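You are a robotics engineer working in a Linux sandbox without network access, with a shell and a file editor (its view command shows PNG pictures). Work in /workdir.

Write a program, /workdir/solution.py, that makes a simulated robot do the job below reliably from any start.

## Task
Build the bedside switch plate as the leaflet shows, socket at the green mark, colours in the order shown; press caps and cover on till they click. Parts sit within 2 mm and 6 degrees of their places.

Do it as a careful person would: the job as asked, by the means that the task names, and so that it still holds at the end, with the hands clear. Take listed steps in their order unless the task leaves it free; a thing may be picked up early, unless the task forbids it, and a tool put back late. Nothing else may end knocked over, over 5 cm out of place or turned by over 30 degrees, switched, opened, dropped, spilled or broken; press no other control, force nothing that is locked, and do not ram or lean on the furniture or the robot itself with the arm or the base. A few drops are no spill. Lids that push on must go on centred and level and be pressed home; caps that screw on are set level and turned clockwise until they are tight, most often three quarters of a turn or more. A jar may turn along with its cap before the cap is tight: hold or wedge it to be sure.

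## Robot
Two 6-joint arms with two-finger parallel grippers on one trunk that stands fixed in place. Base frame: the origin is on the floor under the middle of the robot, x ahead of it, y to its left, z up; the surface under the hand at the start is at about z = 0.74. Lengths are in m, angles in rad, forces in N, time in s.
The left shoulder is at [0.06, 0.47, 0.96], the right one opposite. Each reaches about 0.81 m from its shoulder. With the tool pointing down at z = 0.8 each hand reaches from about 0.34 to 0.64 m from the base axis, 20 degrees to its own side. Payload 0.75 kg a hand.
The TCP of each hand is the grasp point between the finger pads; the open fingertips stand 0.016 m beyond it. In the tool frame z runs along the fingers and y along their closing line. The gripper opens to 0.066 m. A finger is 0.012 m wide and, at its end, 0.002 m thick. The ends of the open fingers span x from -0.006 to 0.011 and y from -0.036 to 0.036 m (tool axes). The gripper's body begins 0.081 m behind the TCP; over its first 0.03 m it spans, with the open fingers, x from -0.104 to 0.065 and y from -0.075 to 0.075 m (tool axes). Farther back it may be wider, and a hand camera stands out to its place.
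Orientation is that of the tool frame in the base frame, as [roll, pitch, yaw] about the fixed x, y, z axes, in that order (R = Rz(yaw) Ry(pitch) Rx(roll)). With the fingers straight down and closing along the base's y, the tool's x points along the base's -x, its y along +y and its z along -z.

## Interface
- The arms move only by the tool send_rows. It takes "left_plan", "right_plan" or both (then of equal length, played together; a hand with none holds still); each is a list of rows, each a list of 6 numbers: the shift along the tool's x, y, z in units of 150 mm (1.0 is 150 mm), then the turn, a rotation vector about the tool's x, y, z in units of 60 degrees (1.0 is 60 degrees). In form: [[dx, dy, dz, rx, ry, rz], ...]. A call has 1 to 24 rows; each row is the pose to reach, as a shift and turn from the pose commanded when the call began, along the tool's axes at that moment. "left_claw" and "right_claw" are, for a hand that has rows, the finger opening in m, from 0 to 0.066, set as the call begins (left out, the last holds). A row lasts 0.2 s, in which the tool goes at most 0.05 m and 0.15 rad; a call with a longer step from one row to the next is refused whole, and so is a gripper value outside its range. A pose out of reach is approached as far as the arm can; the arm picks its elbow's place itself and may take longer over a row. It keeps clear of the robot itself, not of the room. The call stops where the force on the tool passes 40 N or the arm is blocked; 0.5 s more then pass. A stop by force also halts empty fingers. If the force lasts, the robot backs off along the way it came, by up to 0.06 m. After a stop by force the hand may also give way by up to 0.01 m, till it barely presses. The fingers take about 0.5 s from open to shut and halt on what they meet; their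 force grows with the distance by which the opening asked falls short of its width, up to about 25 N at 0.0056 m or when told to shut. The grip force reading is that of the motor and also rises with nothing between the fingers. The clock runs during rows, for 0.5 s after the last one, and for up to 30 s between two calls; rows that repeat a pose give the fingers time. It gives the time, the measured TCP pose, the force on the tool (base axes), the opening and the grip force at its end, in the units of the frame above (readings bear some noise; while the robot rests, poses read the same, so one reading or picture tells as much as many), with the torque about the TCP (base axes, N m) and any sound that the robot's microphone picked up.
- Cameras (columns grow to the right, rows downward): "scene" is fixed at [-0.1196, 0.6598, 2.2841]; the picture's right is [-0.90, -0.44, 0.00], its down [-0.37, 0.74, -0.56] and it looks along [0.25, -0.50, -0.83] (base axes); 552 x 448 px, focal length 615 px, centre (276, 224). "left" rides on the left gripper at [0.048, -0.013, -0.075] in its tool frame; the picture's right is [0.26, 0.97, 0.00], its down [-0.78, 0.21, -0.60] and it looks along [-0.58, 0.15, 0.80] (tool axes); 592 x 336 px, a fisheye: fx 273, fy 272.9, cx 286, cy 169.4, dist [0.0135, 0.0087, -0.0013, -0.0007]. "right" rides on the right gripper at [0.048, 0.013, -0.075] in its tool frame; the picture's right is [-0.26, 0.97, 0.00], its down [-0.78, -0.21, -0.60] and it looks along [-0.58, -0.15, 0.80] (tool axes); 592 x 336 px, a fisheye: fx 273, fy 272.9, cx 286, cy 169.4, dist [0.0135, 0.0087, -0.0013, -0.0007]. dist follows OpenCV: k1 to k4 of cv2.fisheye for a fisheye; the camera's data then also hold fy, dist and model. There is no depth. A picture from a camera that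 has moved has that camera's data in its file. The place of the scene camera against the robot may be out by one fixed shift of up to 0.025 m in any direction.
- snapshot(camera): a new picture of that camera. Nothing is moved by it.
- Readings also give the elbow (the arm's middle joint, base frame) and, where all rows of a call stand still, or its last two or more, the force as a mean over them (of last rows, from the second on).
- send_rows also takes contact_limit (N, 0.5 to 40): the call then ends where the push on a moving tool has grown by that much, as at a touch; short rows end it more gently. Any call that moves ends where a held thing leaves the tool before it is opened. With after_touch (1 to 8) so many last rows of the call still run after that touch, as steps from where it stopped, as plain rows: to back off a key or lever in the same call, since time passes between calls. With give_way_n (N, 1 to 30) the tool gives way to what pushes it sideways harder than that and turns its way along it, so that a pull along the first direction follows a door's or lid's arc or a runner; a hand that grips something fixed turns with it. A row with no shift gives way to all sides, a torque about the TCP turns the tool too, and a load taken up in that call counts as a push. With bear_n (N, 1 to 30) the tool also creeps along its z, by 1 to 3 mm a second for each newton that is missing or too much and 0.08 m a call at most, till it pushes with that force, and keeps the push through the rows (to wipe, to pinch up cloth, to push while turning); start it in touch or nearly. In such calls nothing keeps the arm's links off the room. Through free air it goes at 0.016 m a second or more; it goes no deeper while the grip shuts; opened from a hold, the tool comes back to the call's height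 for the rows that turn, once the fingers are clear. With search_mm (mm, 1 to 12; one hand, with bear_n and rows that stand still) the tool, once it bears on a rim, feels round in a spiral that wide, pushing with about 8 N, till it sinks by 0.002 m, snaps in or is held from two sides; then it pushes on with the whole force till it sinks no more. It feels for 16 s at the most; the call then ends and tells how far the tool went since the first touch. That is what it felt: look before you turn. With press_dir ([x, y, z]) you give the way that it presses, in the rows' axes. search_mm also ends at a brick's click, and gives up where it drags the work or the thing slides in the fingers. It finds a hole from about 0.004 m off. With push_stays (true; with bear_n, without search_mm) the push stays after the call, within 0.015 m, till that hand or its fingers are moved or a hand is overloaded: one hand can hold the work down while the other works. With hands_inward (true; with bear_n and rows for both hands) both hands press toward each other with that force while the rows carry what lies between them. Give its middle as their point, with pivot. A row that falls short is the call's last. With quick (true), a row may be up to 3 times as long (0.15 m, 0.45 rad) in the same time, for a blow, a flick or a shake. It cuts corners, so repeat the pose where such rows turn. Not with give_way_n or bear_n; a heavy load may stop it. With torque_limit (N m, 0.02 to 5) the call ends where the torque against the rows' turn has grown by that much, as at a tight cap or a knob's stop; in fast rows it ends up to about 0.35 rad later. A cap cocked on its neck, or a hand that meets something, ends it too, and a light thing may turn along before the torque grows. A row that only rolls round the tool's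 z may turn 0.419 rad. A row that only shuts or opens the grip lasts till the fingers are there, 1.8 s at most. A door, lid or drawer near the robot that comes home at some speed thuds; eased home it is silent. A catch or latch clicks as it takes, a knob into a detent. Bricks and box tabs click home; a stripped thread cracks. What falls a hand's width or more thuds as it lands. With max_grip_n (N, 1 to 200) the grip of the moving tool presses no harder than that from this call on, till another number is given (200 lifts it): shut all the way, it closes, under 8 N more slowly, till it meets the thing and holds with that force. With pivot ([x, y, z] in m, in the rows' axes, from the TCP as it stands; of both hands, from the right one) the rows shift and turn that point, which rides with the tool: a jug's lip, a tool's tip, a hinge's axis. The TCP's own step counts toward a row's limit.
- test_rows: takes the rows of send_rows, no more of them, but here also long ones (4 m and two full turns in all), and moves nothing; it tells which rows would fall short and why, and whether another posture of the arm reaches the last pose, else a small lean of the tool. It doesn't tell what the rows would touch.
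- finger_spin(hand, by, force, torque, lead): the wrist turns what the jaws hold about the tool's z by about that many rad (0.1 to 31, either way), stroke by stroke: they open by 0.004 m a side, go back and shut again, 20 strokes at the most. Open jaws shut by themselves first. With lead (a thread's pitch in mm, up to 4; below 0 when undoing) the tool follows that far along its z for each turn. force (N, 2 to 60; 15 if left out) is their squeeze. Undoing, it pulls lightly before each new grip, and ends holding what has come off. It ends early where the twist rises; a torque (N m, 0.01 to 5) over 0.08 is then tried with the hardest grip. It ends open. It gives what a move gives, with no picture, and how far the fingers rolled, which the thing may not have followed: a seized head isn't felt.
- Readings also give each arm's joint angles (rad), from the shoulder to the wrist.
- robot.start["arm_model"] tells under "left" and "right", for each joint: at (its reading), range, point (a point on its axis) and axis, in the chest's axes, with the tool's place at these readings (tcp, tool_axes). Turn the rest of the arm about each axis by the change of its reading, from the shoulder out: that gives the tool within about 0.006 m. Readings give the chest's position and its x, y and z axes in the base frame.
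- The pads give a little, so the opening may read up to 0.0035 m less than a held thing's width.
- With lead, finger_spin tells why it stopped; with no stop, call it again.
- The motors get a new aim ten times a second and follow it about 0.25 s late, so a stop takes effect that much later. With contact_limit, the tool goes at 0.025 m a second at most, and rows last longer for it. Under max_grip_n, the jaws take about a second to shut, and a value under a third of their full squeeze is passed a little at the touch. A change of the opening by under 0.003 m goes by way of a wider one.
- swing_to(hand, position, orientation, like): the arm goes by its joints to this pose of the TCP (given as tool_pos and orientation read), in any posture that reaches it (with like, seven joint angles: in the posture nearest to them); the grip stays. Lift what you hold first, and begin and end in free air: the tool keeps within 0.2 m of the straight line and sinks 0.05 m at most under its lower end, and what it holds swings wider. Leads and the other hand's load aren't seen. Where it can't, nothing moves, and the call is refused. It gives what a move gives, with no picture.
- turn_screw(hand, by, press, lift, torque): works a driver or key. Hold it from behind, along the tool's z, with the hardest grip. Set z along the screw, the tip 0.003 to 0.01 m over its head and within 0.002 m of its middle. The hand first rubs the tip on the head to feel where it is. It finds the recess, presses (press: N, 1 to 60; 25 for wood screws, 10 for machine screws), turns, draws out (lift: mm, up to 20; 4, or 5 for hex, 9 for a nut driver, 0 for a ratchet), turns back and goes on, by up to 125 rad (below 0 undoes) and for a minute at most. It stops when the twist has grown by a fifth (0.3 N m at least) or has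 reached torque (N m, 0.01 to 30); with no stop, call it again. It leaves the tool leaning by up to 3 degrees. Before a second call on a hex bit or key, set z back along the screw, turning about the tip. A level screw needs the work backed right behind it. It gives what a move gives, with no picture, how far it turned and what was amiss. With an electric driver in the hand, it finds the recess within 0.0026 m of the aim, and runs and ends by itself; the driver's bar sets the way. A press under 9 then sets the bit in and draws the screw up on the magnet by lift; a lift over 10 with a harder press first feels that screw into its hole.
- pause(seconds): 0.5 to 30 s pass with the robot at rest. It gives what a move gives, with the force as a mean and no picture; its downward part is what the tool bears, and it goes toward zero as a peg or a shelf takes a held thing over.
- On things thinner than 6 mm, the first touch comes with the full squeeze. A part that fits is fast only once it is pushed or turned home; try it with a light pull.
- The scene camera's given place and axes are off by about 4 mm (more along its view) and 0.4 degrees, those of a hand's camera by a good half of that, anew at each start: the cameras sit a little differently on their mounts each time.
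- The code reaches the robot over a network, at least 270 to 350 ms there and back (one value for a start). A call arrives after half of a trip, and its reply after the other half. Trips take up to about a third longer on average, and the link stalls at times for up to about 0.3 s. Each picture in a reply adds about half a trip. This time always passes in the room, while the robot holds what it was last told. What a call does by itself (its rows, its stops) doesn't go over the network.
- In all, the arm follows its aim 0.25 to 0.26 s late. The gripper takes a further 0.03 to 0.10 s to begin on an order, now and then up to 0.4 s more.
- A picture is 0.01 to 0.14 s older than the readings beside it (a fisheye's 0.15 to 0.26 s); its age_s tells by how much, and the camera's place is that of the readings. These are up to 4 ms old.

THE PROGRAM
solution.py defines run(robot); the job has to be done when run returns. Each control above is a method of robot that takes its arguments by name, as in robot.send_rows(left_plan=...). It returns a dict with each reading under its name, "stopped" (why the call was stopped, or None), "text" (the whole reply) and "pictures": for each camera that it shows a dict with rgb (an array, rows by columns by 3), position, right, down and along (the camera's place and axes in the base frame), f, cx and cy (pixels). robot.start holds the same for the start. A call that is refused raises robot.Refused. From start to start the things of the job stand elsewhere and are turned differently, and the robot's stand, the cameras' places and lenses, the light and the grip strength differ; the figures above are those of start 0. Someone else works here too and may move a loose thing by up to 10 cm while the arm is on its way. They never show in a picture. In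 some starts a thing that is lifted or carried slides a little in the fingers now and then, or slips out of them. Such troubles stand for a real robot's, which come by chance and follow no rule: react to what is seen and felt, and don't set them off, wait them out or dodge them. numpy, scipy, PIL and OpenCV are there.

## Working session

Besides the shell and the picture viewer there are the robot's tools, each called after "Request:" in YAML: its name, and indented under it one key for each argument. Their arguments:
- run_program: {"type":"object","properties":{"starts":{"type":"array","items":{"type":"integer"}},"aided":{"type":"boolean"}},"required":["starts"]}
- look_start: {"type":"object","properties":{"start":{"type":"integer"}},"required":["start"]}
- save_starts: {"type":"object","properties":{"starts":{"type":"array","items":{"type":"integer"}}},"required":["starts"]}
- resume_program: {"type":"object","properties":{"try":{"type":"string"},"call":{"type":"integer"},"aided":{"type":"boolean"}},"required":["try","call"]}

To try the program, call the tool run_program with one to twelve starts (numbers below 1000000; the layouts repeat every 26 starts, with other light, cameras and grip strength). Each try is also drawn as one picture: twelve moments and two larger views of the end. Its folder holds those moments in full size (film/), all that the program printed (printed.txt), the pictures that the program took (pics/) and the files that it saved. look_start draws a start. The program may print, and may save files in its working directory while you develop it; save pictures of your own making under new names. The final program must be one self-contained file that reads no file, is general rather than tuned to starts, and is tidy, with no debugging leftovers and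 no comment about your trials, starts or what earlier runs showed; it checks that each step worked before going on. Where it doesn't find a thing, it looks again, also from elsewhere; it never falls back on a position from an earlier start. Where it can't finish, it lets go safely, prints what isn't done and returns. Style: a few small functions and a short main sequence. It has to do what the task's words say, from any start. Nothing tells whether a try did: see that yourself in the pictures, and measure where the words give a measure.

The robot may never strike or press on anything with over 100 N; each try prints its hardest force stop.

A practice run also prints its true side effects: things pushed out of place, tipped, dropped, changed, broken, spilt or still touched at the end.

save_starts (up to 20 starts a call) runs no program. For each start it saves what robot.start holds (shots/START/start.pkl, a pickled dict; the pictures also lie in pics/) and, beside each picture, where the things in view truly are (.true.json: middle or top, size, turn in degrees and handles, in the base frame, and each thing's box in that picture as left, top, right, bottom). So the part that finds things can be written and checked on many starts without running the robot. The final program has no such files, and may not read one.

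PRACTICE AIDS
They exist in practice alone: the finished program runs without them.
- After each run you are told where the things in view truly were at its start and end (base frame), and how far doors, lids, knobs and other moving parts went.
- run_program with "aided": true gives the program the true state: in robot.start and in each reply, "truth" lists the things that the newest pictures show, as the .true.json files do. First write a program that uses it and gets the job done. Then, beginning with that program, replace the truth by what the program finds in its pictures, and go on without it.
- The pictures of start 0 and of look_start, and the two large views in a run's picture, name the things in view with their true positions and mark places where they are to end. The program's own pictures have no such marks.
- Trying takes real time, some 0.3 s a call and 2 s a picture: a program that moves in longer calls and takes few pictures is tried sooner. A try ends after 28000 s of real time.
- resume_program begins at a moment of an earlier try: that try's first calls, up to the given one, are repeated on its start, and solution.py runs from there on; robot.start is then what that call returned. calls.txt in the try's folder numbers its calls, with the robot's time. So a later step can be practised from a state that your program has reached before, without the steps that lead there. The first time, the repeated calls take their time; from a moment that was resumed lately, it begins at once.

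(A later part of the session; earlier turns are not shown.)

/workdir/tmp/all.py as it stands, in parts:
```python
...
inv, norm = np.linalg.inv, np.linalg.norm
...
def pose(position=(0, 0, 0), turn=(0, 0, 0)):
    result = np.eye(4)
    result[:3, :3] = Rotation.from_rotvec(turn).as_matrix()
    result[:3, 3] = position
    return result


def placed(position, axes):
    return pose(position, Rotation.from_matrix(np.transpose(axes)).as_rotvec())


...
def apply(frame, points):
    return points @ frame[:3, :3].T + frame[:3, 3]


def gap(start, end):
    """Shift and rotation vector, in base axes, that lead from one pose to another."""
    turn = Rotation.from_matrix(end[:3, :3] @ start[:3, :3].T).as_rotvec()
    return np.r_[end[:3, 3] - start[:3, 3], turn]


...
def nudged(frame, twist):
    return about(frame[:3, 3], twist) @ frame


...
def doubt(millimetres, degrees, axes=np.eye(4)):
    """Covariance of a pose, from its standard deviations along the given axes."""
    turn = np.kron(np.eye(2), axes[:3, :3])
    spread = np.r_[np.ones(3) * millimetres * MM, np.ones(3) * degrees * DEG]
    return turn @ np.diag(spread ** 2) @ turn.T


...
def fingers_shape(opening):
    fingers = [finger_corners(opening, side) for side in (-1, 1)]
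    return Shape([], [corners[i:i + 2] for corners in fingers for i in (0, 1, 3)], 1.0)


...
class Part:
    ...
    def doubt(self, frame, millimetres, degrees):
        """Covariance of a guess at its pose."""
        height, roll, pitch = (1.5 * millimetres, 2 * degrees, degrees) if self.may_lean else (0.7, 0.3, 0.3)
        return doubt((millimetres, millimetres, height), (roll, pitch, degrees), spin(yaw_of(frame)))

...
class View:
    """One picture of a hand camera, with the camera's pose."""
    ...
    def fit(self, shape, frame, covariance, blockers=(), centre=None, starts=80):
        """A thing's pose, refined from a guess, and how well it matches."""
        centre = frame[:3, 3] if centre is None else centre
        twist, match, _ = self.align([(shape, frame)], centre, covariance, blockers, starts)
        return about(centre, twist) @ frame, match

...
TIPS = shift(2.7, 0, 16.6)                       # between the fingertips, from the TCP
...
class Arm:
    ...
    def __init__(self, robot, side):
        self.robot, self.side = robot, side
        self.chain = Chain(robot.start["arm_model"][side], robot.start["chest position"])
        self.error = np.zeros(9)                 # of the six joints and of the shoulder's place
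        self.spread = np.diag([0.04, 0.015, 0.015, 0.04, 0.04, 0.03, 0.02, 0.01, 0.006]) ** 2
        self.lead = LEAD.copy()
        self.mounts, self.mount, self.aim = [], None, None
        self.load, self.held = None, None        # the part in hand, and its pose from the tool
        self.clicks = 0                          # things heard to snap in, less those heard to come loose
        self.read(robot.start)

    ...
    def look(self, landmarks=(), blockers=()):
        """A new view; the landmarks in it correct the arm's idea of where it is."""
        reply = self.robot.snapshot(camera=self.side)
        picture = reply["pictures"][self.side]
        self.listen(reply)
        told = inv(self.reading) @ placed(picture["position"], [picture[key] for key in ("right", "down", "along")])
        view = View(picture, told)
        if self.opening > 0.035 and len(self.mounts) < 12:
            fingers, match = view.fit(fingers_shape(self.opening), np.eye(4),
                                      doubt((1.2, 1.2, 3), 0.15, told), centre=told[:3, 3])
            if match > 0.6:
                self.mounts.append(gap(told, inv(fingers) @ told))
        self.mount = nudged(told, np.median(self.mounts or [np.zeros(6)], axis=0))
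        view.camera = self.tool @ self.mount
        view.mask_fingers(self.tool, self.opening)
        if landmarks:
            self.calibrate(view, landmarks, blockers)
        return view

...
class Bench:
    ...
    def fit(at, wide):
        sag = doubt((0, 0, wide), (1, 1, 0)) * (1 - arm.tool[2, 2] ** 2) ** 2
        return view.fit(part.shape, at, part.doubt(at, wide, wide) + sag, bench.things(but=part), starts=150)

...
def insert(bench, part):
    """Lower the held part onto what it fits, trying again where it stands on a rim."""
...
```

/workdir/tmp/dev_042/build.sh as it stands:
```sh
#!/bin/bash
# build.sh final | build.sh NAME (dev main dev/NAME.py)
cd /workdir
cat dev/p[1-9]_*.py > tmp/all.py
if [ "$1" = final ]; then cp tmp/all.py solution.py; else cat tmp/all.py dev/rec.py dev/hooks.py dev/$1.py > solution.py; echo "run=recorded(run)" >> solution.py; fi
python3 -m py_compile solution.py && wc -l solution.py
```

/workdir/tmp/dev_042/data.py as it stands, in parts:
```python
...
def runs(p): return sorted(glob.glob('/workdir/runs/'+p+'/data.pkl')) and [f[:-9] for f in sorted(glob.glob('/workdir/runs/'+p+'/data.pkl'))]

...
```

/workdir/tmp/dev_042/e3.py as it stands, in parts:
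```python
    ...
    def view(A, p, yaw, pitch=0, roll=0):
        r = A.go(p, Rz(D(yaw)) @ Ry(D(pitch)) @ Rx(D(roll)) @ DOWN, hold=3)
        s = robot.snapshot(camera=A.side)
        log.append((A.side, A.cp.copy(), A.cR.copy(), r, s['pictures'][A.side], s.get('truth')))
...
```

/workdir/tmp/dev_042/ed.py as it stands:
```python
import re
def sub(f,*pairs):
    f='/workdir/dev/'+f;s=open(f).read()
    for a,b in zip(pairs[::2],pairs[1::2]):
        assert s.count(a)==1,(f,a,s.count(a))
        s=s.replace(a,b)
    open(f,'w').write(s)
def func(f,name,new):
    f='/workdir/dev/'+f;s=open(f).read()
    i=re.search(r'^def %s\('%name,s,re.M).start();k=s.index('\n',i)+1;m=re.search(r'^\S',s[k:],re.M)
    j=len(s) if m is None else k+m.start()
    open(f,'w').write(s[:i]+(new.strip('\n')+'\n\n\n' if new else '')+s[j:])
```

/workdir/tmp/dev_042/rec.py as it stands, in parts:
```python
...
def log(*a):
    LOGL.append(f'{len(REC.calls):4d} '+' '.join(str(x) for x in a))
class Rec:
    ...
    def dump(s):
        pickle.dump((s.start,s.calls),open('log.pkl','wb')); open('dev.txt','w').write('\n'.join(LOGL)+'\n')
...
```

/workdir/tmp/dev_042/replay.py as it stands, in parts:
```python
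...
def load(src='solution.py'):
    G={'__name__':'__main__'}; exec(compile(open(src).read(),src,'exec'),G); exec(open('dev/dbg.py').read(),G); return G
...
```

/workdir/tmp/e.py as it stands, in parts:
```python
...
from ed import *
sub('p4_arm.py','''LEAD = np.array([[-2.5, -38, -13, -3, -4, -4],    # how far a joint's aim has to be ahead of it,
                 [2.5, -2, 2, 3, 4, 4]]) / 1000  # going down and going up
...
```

```bash
cd /workdir; cat dev/data.py | head -70; cat dev/rec.py | head -50; ls tmp | grep -i -E 'mount|fing|mt'
```

```text
# from data import *: program globals + records(run, kinds) with .view, .truth (pose of the part in my frame), .part
import sys;sys.path.insert(0,'/workdir/dev')
from replay import *
G=load(os.environ.get('SRC','solution.py'));globals().update({k:v for k,v in G.items() if k not in('__name__','log')})
from types import SimpleNamespace as NS
def records(d,kinds=None,test=lambda r:True):
    D=pickle.load(open(d+'/data.pkl','rb'));st,calls=pickle.load(open(d+'/log.pkl','rb'))
    snaps=[c[2] for c in calls if c[0]=='snapshot']
    files=sorted((f for f in glob.glob(d+'/pics/*.png') if '/000_' not in f),key=lambda f:int(f.split('/')[-1].split('_')[0]))
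    bx=[t['centre'][0]+.08 for r in [st]+snaps for t in r.get('truth') or [] if t['name']=='blue dispenser pump head']
    TB=pose((bx[0] if bx else .485,-.19,.74),(0,0,-np.pi/2))
    for i,(r,s,f) in enumerate(zip(D,snaps,files)):
        r=NS(**r);r.i=i;r.run=d.split('start')[-1]
        if r.kind=='extra' or kinds and r.kind not in kinds: continue
        P=leaflet()
        for p,(a,b) in zip(P,r.parts): p.pose,p.seated=a,b
        r.parts=P;r.part=P[r.part] if hasattr(r,'part') else None
        if not test(r): continue
        p=dict(s['pictures'][r.side]);p['rgb']=cv2.imread(f)[:,:,::-1];r.picture=p
        v=r.view=View(p,r.camera);v.mask_fingers(r.tool,r.opening);v.n=f'{r.run}:{r.call}'
        M=np.eye(4) if r.box is None else r.box@inv(TB)
        r.all=[];tl={}
        for t in s.get('truth') or []:
            q=[q for q in P if q.name in t['name']]
            if q and 'yaw' in t: r.all.append((q[0].name,M@pose(t['centre'],(0,0,t['yaw']*DEG))@pose((0,0,-q[0].shape.height/2))));tl[id(r.all[-1][1])]=t.get('tilt')
        if r.part: r.truth=min([a for n,a in r.all if n==r.part.name],key=lambda a:norm(gap(a,r.prior)[:3]),default=None)
        if r.part: r.tilt=tl.get(id(r.truth))
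        r.bench=Bench.__new__(Bench);r.bench.parts=P;r.bench.box=r.box;r.bench.fixed=[(BOX,r.box)]
        yield r
def runs(p): return sorted(glob.glob('/workdir/runs/'+p+'/data.pkl')) and [f[:-9] for f in sorted(glob.glob('/workdir/runs/'+p+'/data.pkl'))]

def holds(d):
    seqs=[];last=None
    for r in records(d,('track','locate')):
        if r.kind=='track':
            if last!='track': seqs.append([])
            seqs[-1].append(r)
        last=r.kind
    return seqs

# ---- dev only: recorder
import pickle, traceback, time, os
U=np.r_[[1e3]*3,[57.3]*3]
def fmt(v,n=1): return '['+' '.join(f'{a:.{n}f}' for a in np.ravel(v))+']'
LOGL=[]
def log(*a):
    LOGL.append(f'{len(REC.calls):4d} '+' '.join(str(x) for x in a))
class Rec:
    def __init__(s,robot):
        s.robot=robot; s.start=robot.start; s.Refused=robot.Refused; s.calls=[]
    def __getattr__(s,name):
        def call(**kw):
            r=getattr(s.robot,name)(**kw)
            d=dict(r); d['pictures']={c:{k:v for k,v in p.items() if k!='rgb'} for c,p in (r.get('pictures') or {}).items()}
            s.calls.append((name,kw,d))
            ex=[l for l in r['text'].split('\n') if l.strip() and not l.startswith(('left_','right_','chest','t:','stops so far','left joints allow','right joints allow'))]
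            if name!='snapshot' and ex: log('TEXT',ex)
            return r
        return call
    def dump(s):
        pickle.dump((s.start,s.calls),open('log.pkl','wb')); open('dev.txt','w').write('\n'.join(LOGL)+'\n')
def recorded(main):
    def run(robot):
        global REC
        REC=Rec(robot)
        try: main(REC)
        except Exception as e: log(traceback.format_exc()); print('EXC',repr(e)[:150])
        if type(robot).__name__!='Offline': REC.dump()
    return run
def _wrap(cls,name,fn):
    orig=getattr(cls,name)
    setattr(cls,name,lambda s,*a,**k: fn(orig,s,*a,**k))
def _cal(o,s,view,lm,*a,**k):
    t=s.tool; m=o(s,view,lm,*a,**k); log('cal',s.side,'%.2f'%m,fmt(gap(t,s.tool)*U),fmt(s.error*1e3,0)); return m
_wrap(Arm,'calibrate',_cal)
def _move(o,s,*t,**k):
    r=o(s,*t,**k); log('move',s.side[0],fmt(t[-1][:3,3]*1e3),'miss',fmt(gap(t[-1],s.tool)*U),'F',fmt(s.reply[s.side+'_contact_force'],0),'o%.1f'%(s.opening*1e3)); return r
_wrap(Arm,'move',_move)
VIEWS=[]
def _look(o,s,*a,**k):
    off=type(REC.robot).__name__=='Offline'
    if off: s.read(REC.robot.sync())
    v=o(s,*a,**k); v.n=REC.robot.i if off else len(REC.calls); v.side=s.side
    if off: VIEWS.append(v); del VIEWS[:-40]
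    return v
_wrap(Arm,'look',_look)
def _align(o,s,things,centre,cov,blockers=(),*a,**k):
    r=o(s,things,centre,cov,blockers,*a,**k); M=about(centre,r[0])
    s.__dict__.setdefault('fits',[]).append(([(sh,M@f) for sh,f in things],list(blockers),s.camera,r[1],r[0])); del s.fits[:-3]; return r
```

```bash
cd /workdir; export SRC=tmp/all.py OMP_NUM_THREADS=1; cat > tmp/mt.py <<'E'
import sys;sys.path.insert(0,'dev')
from data import *
def fing(d,side,n=12):
    st,calls=pickle.load(open(d+'/log.pkl','rb'))
    files=sorted((f for f in glob.glob(d+'/pics/*.png') if '/000_' not in f),key=lambda f:int(f.split('/')[-1].split('_')[0]))
    last=st;i=0;out=[]
    for nme,k,r in calls:
        if nme!='snapshot': last=r;continue
        f=files[i];i+=1
        if k['camera']!=side or last[side+'_opening']<.035: continue
        p=dict(r['pictures'][side]);p['rgb']=cv2.imread(f)[:,:,::-1]
        reading=pose(last[side+'_tool_pos'],Rotation.from_euler('xyz',last[side+'_orientation']).as_rotvec())
        told=inv(reading)@placed(p['position'],[p[k] for k in('right','down','along')])
        out.append((p,told,last[side+'_opening']))
        if len(out)>=n:break
    return out
if __name__=='__main__':
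  for d in sys.argv[1:]:
    for side in ('right','left'):
        print(d,side)
        for p,told,o in fing('runs/'+d,side,26 if side=='right' else 8):
            v=View(p,told);f,m=v.fit(fingers_shape(o),np.eye(4),doubt((1.2,1.2,3),.15,told),centre=told[:3,3])
            g=gap(told,inv(f)@told)
            print(' %.1f %.2f'%(o*1e3,m),(g*np.r_[[1e3]*3,[57.3]*3]).round(1),(told[:3,:3].T@g[:3]*1e3).round(1))
E
python3 tmp/mt.py 046_start306
```

```text
046_start306 right
 66.0 0.79 [-0.2  0.2  1.  -0.1  0.  -0.6] [ 0.3 -0.5  0.9]
 66.0 0.83 [-0.1 -0.1  1.1 -0.  -0.  -0.7] [-0.1 -0.6  0.9]
 66.0 0.74 [ 0.   0.8  2.2 -0.1  0.   0.1] [ 0.8 -1.5  1.6]
 66.0 0.77 [-0.4  1.1  0.1 -0.1 -0.   0. ] [1.2 0.  0.1]
 66.0 0.77 [-0.8  0.2  0.2 -0.2 -0.   0.1] [0.4 0.4 0.6]
 66.0 0.79 [-0.7  1.2  0.1 -0.1 -0.  -0. ] [1.3 0.2 0.3]
 66.0 0.82 [-0.1  0.1  1.4 -0.1 -0.1 -0.6] [ 0.2 -0.8  1.1]
 66.0 0.81 [-0.   0.1  1.  -0.1 -0.  -0.7] [ 0.1 -0.6  0.8]
 66.0 0.83 [ 0.1  0.2  1.1 -0.1 -0.  -0.6] [ 0.2 -0.8  0.8]
 66.0 0.82 [ 0.2 -0.3  1.  -0.1 -0.  -0.6] [-0.3 -0.7  0.8]
 66.0 0.79 [-0.1  1.4 -0.  -0.1 -0.   0. ] [ 1.4 -0.2 -0.2]
 66.0 0.79 [-0.2  0.9  0.4 -0.1 -0.  -0. ] [ 0.9 -0.3  0.3]
 66.0 0.80 [-0.4  0.8  0.5 -0.1 -0.   0. ] [ 0.9 -0.2  0.5]
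 66.0 0.81 [ 0.4 -0.   1.2 -0.1 -0.1 -0.6] [-0.1 -1.1  0.7]
 66.0 0.78 [-0.4  0.8  0.2 -0.1 -0.   0. ] [0.9 0.  0.2]
 66.0 0.73 [ 0.2  0.1  0.9 -0.1 -0.1 -0.5] [ 0.  -0.8  0.6]
 55.0 0.62 [-0.4  1.1 -0.3 -0.1  0.1 -0. ] [ 1.2  0.3 -0.2]
 45.4 0.65 [-0.1  1.1  0.4 -0.1  0.  -0.4] [ 1.1 -0.4  0.2]
 45.4 0.73 [ 0.   1.  -0.4 -0.   0.1 -0.5] [ 1.   0.  -0.5]
 45.4 0.73 [ 0.1  1.  -0.3  0.   0.  -0.6] [ 1.  -0.1 -0.4]
 45.4 0.69 [ 0.2  1.2 -0.1 -0.   0.  -0.5] [ 1.1 -0.3 -0.4]
 66.0 0.72 [-0.5  0.9  0.1 -0.1 -0.1 -0. ] [1.  0.2 0.2]
 66.0 0.81 [-0.  -0.5  1.1 -0.1 -0.1 -0.6] [-0.5 -0.5  1. ]
 61.9 0.95 [ 1.8  2.7 -5.7 -0.2 -0.1  0.2] [ 2.1  1.5 -6. ]
 39.8 0.60 [-0.3  0.5  0.7 -0.1  0.  -0.4] [ 0.5 -0.3  0.7]
 39.8 0.64 [-0.2  1.1  0.7 -0.1 -0.  -0.4] [ 1.1 -0.5  0.5]
046_start306 left
 66.0 0.73 [ 1.   2.  -3.2  0.1  0.  -0.5] [ 2.2  1.6 -2.8]
 66.0 0.96 [-0.2  2.9  0.9 -0.1 -0.1 -0.1] [2.8 0.2 1.3]
 66.0 0.70 [ 0.1  2.7 -2.3  0.1 -0.  -0.4] [ 2.6  1.8 -1.5]
 66.0 0.69 [ 0.6  1.6 -4.8  0.1  0.1 -0.6] [ 1.7  2.7 -3.9]
 66.0 0.73 [ 0.2  2.8 -2.4  0.1  0.  -0.4] [ 2.8  1.8 -1.7]
 66.0 0.71 [ 0.1  2.5 -2.8  0.   0.  -0.5] [ 2.5  2.1 -1.9]
 66.0 0.69 [ 0.2  2.7 -2.3 -0.   0.  -0.5] [ 2.7  1.8 -1.5]
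 66.0 0.98 [-0.9  4.4  1.9 -0.1  0.  -0. ] [4.1 0.4 2.7]
```

```bash
cd /workdir; export SRC=tmp/all.py OMP_NUM_THREADS=1; cat > tmp/mt2.py <<'E'
import sys;sys.path.insert(0,'tmp')
from mt import *
import time
D={}
for d in runs('03[0-9]_*')+runs('04[0-6]_*'):
    try:
        st,calls=pickle.load(open(d+'/log.pkl','rb'))
        if st['t']>1: continue
        for side in('right','left'):
            D[d.split('/')[-1],side]=fing(d,side,16)
    except Exception as e: print(d,e)
pickle.dump(D,open('tmp/fing.pkl','wb'));print(len(D))
E
python3 tmp/mt2.py; ls -la tmp/fing.pkl; free -g | head -2
```

```text
134
-rw-r--r-- 1 agent agent 1166098592 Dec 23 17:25 tmp/fing.pkl
               total        used        free      shared  buff/cache   available
Mem:               3           0           2           0           1           3
```

```bash
cd /workdir; export SRC=tmp/all.py OMP_NUM_THREADS=1; cat > tmp/mt3.py <<'E'
import sys;sys.path.insert(0,'tmp')
from mt import *
import time
D=pickle.load(open('tmp/fing.pkl','rb'));R={}
U=np.r_[[1e3]*3,[57.3]*3]
cfg={'old':((1.2,1.2,3),.15,80),'wide':((2,2,4.5),.22,500)}
T={k:0 for k in cfg}
for key,L in D.items():
    R[key]={k:[] for k in cfg}
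    for p,told,o in L[:12]:
        v=View(p,told)
        for k,(a,b,n) in cfg.items():
            t=time.time();f,m=v.fit(fingers_shape(o),np.eye(4),doubt(a,b,told),centre=told[:3,3],starts=n);T[k]+=time.time()-t
            g=gap(told,inv(f)@told)
            # effect at the fingertips
            R[key][k].append((m,g*U,(apply(inv(f),TIPS[:3,3])-TIPS[:3,3])*1e3,told[:3,:3].T@g[:3]*1e3))
pickle.dump(R,open('tmp/fingR.pkl','wb'));print(T)
E
python3 tmp/mt3.py; cat > tmp/mt4.py <<'E'
import pickle,numpy as np
R=pickle.load(open('tmp/fingR.pkl','rb'));A=[]
for key,r in R.items():
    o=np.median([x[2] for x in r['old'] if x[0]>.6],0);w=np.median([x[2] for x in r['wide'] if x[0]>.6],0)
    mo=np.array([x[0] for x in r['old']]);mw=np.array([x[0] for x in r['wide']])
    sp=np.array([x[2] for x in r['wide']])-w
    A.append(np.r_[np.median([x[3] for x in r['wide']],0),np.median([x[1][3:] for x in r['wide']],0)])
    if np.linalg.norm(o-w)>.8 or np.median(mw)<.88 or (np.linalg.norm(sp,axis=1)>1.5).sum()>1: print(key,o.round(1),w.round(1),'old %.2f wide %.2f min %.2f'%(np.median(mo),np.median(mw),mw.min()),'out',(np.linalg.norm(sp,axis=1)>1.5).sum())
A=np.array(A);print(A.mean(0).round(2),A.std(0).round(2),np.abs(A).max(0).round(1))
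E
python3 tmp/mt4.py
```

```text
{'old': 33.677037954330444, 'wide': 68.31446194648743}
('035_start235', 'right') [ 2.3  1.6 -0.4] [ 2.8  2.  -1.5] old 0.91 wide 0.98 min 0.96 out 0
('035_start235', 'left') [0.4 1.4 6.5] [3.5 3.  0. ] old 0.56 wide 0.99 min 0.95 out 0
numpy/_core/fromnumeric.py:3860: RuntimeWarning: Mean of empty slice.
  return _methods._mean(a, axis=axis, dtype=dtype,
numpy/_core/_methods.py:144: RuntimeWarning: invalid value encountered in scalar divide
  ret = ret.dtype.type(ret / rcount)
Traceback (most recent call last):
  File "/workdir/tmp/mt4.py", line 8, in <module>
    if np.linalg.norm(o-w)>.8 or np.median(mw)<.88 or (np.linalg.norm(sp,axis=1)>1.5).sum()>1: print(key,o.round(1),w.round(1),'old %.2f wide %.2f min %.2f'%(np.median(mo),np.median(mw),mw.min()),'out',(np.linalg.norm(sp,axis=1)>1.5).sum())
                                                       ~~~~~~~~~~~~~~^^^^^^^^^^^
numpy.exceptions.AxisError: axis 1 is out of bounds for array of dimension 1
```

```bash
cd /workdir; sed -i 's/^for key,r in R.items():/for key,r in R.items():\n    if len(r["old"])<3: continue/' tmp/mt4.py; python3 tmp/mt4.py 2>&1 | cut -c1-150
```

```text
('035_start235', 'right') [ 2.3  1.6 -0.4] [ 2.8  2.  -1.5] old 0.91 wide 0.98 min 0.96 out 0
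('035_start235', 'left') [0.4 1.4 6.5] [3.5 3.  0. ] old 0.56 wide 0.99 min 0.95 out 0
('045_start300', 'left') [-3.6 -0.4  6.2] [-1.3 -3.1 -0.1] old 0.78 wide 0.99 min 0.96 out 0
('046_start306', 'right') [-0.3  0.8  1. ] [ 1.9  3.8 -5.9] old 0.79 wide 0.97 min 0.93 out 0
('046_start306', 'left') [ 0.2  3.  -2.3] [-0.9  4.6  1.5] old 0.73 wide 0.98 min 0.95 out 1
('046_start308', 'left') [-1.1  0.2  3. ] [-1.1  0.2  3. ] old 0.99 wide 0.99 min 0.95 out 2
[-0.13 -0.24  0.92 -0.01  0.02  0.01] [1.52 1.3  2.79 0.11 0.09 0.13] [4.  3.5 8.3 0.4 0.2 0.4]
```

```bash
cd /workdir; export SRC=tmp/all.py OMP_NUM_THREADS=1; cp -r dev tmp/dev_046; python3 - <<'E'
import sys;sys.path.insert(0,'dev')
from ed import *
sub('p4_arm.py','''            fingers, match = view.fit(fingers_shape(self.opening), np.eye(4),
                                      doubt((1.2, 1.2, 3), 0.15, told), centre=told[:3, 3])
            if match > 0.6:
                self.mounts.append(gap(told, inv(fingers) @ told))
        self.mount = nudged(told, np.median(self.mounts or [np.zeros(6)], axis=0))
''','''            fingers, match = view.fit(fingers_shape(self.opening), np.eye(4),
                                      doubt((2, 2, 4.5), 0.22, told), centre=told[:3, 3], starts=1000)
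            self.mounts.append((match, gap(told, inv(fingers) @ told)))
        good = max(match for match, _ in self.mounts) - 0.1
        self.mount = nudged(told, np.median([twist for match, twist in self.mounts if match > good], axis=0))
''','''        self.mounts, self.mount, self.aim = [], None, None
''','''        self.mounts = [(0.6, np.zeros(6))]       # match and correction of the camera's place, by the fingers
        self.mount, self.aim = None, None
''')
E
dev/build.sh final; cat > tmp/mt5.py <<'E'
import sys;sys.path.insert(0,'tmp')
from mt import *
D=pickle.load(open('tmp/fing.pkl','rb'));R=pickle.load(open('tmp/fingR.pkl','rb'));A=[];F=[]
for key,L in D.items():
    if len(L)<3: continue
    M=[(0.6,np.zeros(6))];tips=[]
    for p,told,o in L[:11]:
        v=View(p,told);f,m=v.fit(fingers_shape(o),np.eye(4),doubt((2,2,4.5),.22,told),centre=told[:3,3],starts=1000)
        M.append((m,gap(told,inv(f)@told)));good=max(m for m,_ in M)-.1
        mt=nudged(told,np.median([t for m,t in M if m>good],0));tips.append((apply(mt@inv(told),TIPS[:3,3])-TIPS[:3,3])*1e3)
    o=np.median([x[2] for x in R[key]['old'] if x[0]>.6],0);A.append(tips[-1]-o);F.append(norm(np.array(tips)-tips[-1],axis=1).max())
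    if norm(A[-1])>.8 or F[-1]>1: print(key,tips[-1].round(1),o.round(1),round(F[-1],1))
A=np.array(A);print(np.median(A,0).round(2),np.percentile(np.abs(A),90,0).round(2),np.percentile(F,[50,90,100]).round(2))
E
python3 tmp/mt5.py; awk 'length>120' solution.py | wc -l; grep -n '#' solution.py | cut -c1-160
```

```text
1362 solution.py
('030_start214', 'left') [ 1.9  1.1 -0.3] [1.8 1.  0.1] 1.3
('030_start218', 'left') [-1.5 -1.3  3.5] [-1.6 -1.3  3.5] 1.0
('030_start221', 'left') [3.  1.2 0.2] [3.2 1.2 0.3] 1.3
('030_start222', 'left') [-2.8 -0.2  4.2] [-2.8 -0.   4.2] 1.0
('030_start223', 'left') [-0.2  0.7  3.9] [-0.3  0.7  3.9] 1.0
('035_start235', 'right') [ 2.8  2.  -1.5] [ 2.3  1.6 -0.4] 0.2
('035_start235', 'left') [ 3.4  3.  -0. ] [0.4 1.4 6.5] 1.3
('035_start245', 'left') [-1.9 -1.9  5.5] [-2.  -1.9  5.6] 1.2
('035_start246', 'left') [-3.1 -0.4  4.2] [-3.1 -0.5  4.2] 1.0
('037_start267', 'left') [ 2.6 -1.4 -2.6] [ 2.6 -1.3 -2.6] 1.2
('037_start273', 'left') [-1.6  0.   1. ] [-1.5  0.   1. ] 1.1
('043_start281', 'left') [-0.8  1.4  0.7] [-0.9  1.4  0.7] 1.2
('043_start307', 'left') [-2.6 -0.5  0.7] [-2.7 -0.5  0.7] 1.2
('045_start292', 'left') [ 0.9 -0.3  0. ] [ 0.9 -0.4  0. ] 1.2
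('045_start293', 'left') [-0.4  0.2 -1. ] [-0.3  0.2 -1.1] 1.1
('045_start295', 'left') [-1.5 -1.2 -1.1] [-1.5 -1.3 -1. ] 1.4
('045_start297', 'left') [ 2.3 -1.5  1. ] [ 2.4 -1.5  0.9] 1.1
('045_start300', 'left') [-1.3 -3.1 -0.1] [-3.6 -0.4  6.2] 0.6
('046_start302', 'left') [2.7 1.5 1.9] [2.9 1.3 1.7] 1.1
('046_start303', 'left') [-1.2  1.3  1.1] [-1.3  1.3  1.1] 1.1
('046_start304', 'left') [ 2.4 -0.6 -0.6] [ 2.3 -0.6 -0.7] 1.3
('046_start305', 'left') [-1.9 -1.7 -1. ] [-1.9 -1.8 -1. ] 1.2
('046_start306', 'right') [ 1.9  3.7 -5.9] [-0.3  0.8  1. ] 0.3
('046_start306', 'left') [-0.8  4.7  1.5] [ 0.2  3.  -2.3] 1.4
('046_start308', 'left') [-1.1  0.2  3. ] [-1.1  0.2  3. ] 1.0
('046_start310', 'left') [-5.  -0.5  2.3] [-5.2 -0.5  2.3] 1.0
('046_start312', 'left') [-4.1  2.2  4.7] [-4.1  2.1  4.7] 1.2
('046_start313', 'left') [-0.7  0.8  3. ] [-0.6  0.9  3. ] 1.0
[-0.01  0.02  0.  ] [0.12 0.11 0.08] [0.55 1.16 1.42]
0
25:# ---------------------------------------------------------------- poses (4 x 4)
101:# ---------------------------------------------------------------- the parts
102:# Sizes are in mm. A part's origin is the middle of its underside; x runs along
103:# the row of modules, away from the socket, and y away from the green mark.
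156:DRIFT = 1.2   # a part comes down this much farther from the robot than it is aimed
220:LANE = Shape([block(135, 40, 0, 20)], [])   # what a hand that leans far needs of the table
230:    seat: np.ndarray          # its place, from the box
231:    entry: np.ndarray         # its pose, from its place, as it meets what it fits on
232:    stroke: tuple             # its last way in the fingers once it has entered (mm)
233:    pinch: np.ndarray         # the block that the fingers grip
234:    tint: tuple = (1, 1, 1)   # its hue beside the table's
236:    symbol: tuple = ()        # spots (x, y) on its top that stand out from it
239:    stand: np.ndarray = None  # where it last stood on the table
240:    lost: np.ndarray = None   # where it was before it slipped out of the hand or went missing
242:    mistaken: tuple = ()      # poses at which it was sought in vain
243:    tried: tuple = ()         # tool poses at which it was reached for
307:# ---------------------------------------------------------------- seeing
489:# ---------------------------------------------------------------- the arms
491:JOINTS = [0, 1, 3, 4, 5, 6]                      # the third reading is no joint
492:STRETCHED = 0.35                                 # the elbow is never straighter than this
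493:INWARD = 1.35                                    # swung in farther, the upper arm meets the trunk
494:TIPS = shift(2.7, 0, 16.6)                       # between the fingertips, from the TCP
495:LEAD = np.array([[-2.5, -46, -12, -3, -4, -4],   # how far a joint's aim has to be ahead of it,
496:                 [2.5, -5, 0, 3, 4, 4]]) / 1000  # as its angle falls and as it grows
555:        self.error = np.zeros(9)                 # of the six joints and of the shoulder's place
558:        self.mounts = [(0.6, np.zeros(6))]       # match and correction of the camera's place, by the fingers
560:        self.load, self.held = None, None        # the part in hand, and its pose from the tool
561:        self.clicks = 0                          # things heard to snap in, less those heard to come loose
716:# ---------------------------------------------------------------- finding things
823:# ---------------------------------------------------------------- the job
825:WORK_HALF_WIDTH = 0.42   # the hands keep within this of the box, along the row
826:AWAY = -np.pi / 2        # the grip's yaw at which the hand's camera looks away from the robot
827:SLIDES = [((0.25, 0.2, 0.4), 0.2),   # how far a part may have moved in the fingers (mm, degrees)
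829:STANDING_HOLDS = np.r_[-165:181:15, -130, -50, 50, 130] * DEG, range(0, 80, 5)   # yaws, and leans in degrees
839:        self.fixed = []                          # shapes and poses of what stands in the way
840:        self.busy = None                         # the arm that moved last
```

```bash
cd /workdir; cmp solution.py tmp/all.py && echo final; grep -c -E 'pickle|open\(|truth' solution.py; grep -n 'starts=1000' solution.py; cp -r dev tmp/dev_047; ls runs | tail -3; rm -f tmp/fing.pkl
```

```text
final
0
685:                                      doubt((2, 2, 4.5), 0.22, told), centre=told[:3, 3], starts=1000)
046_start311
046_start312
046_start313
```

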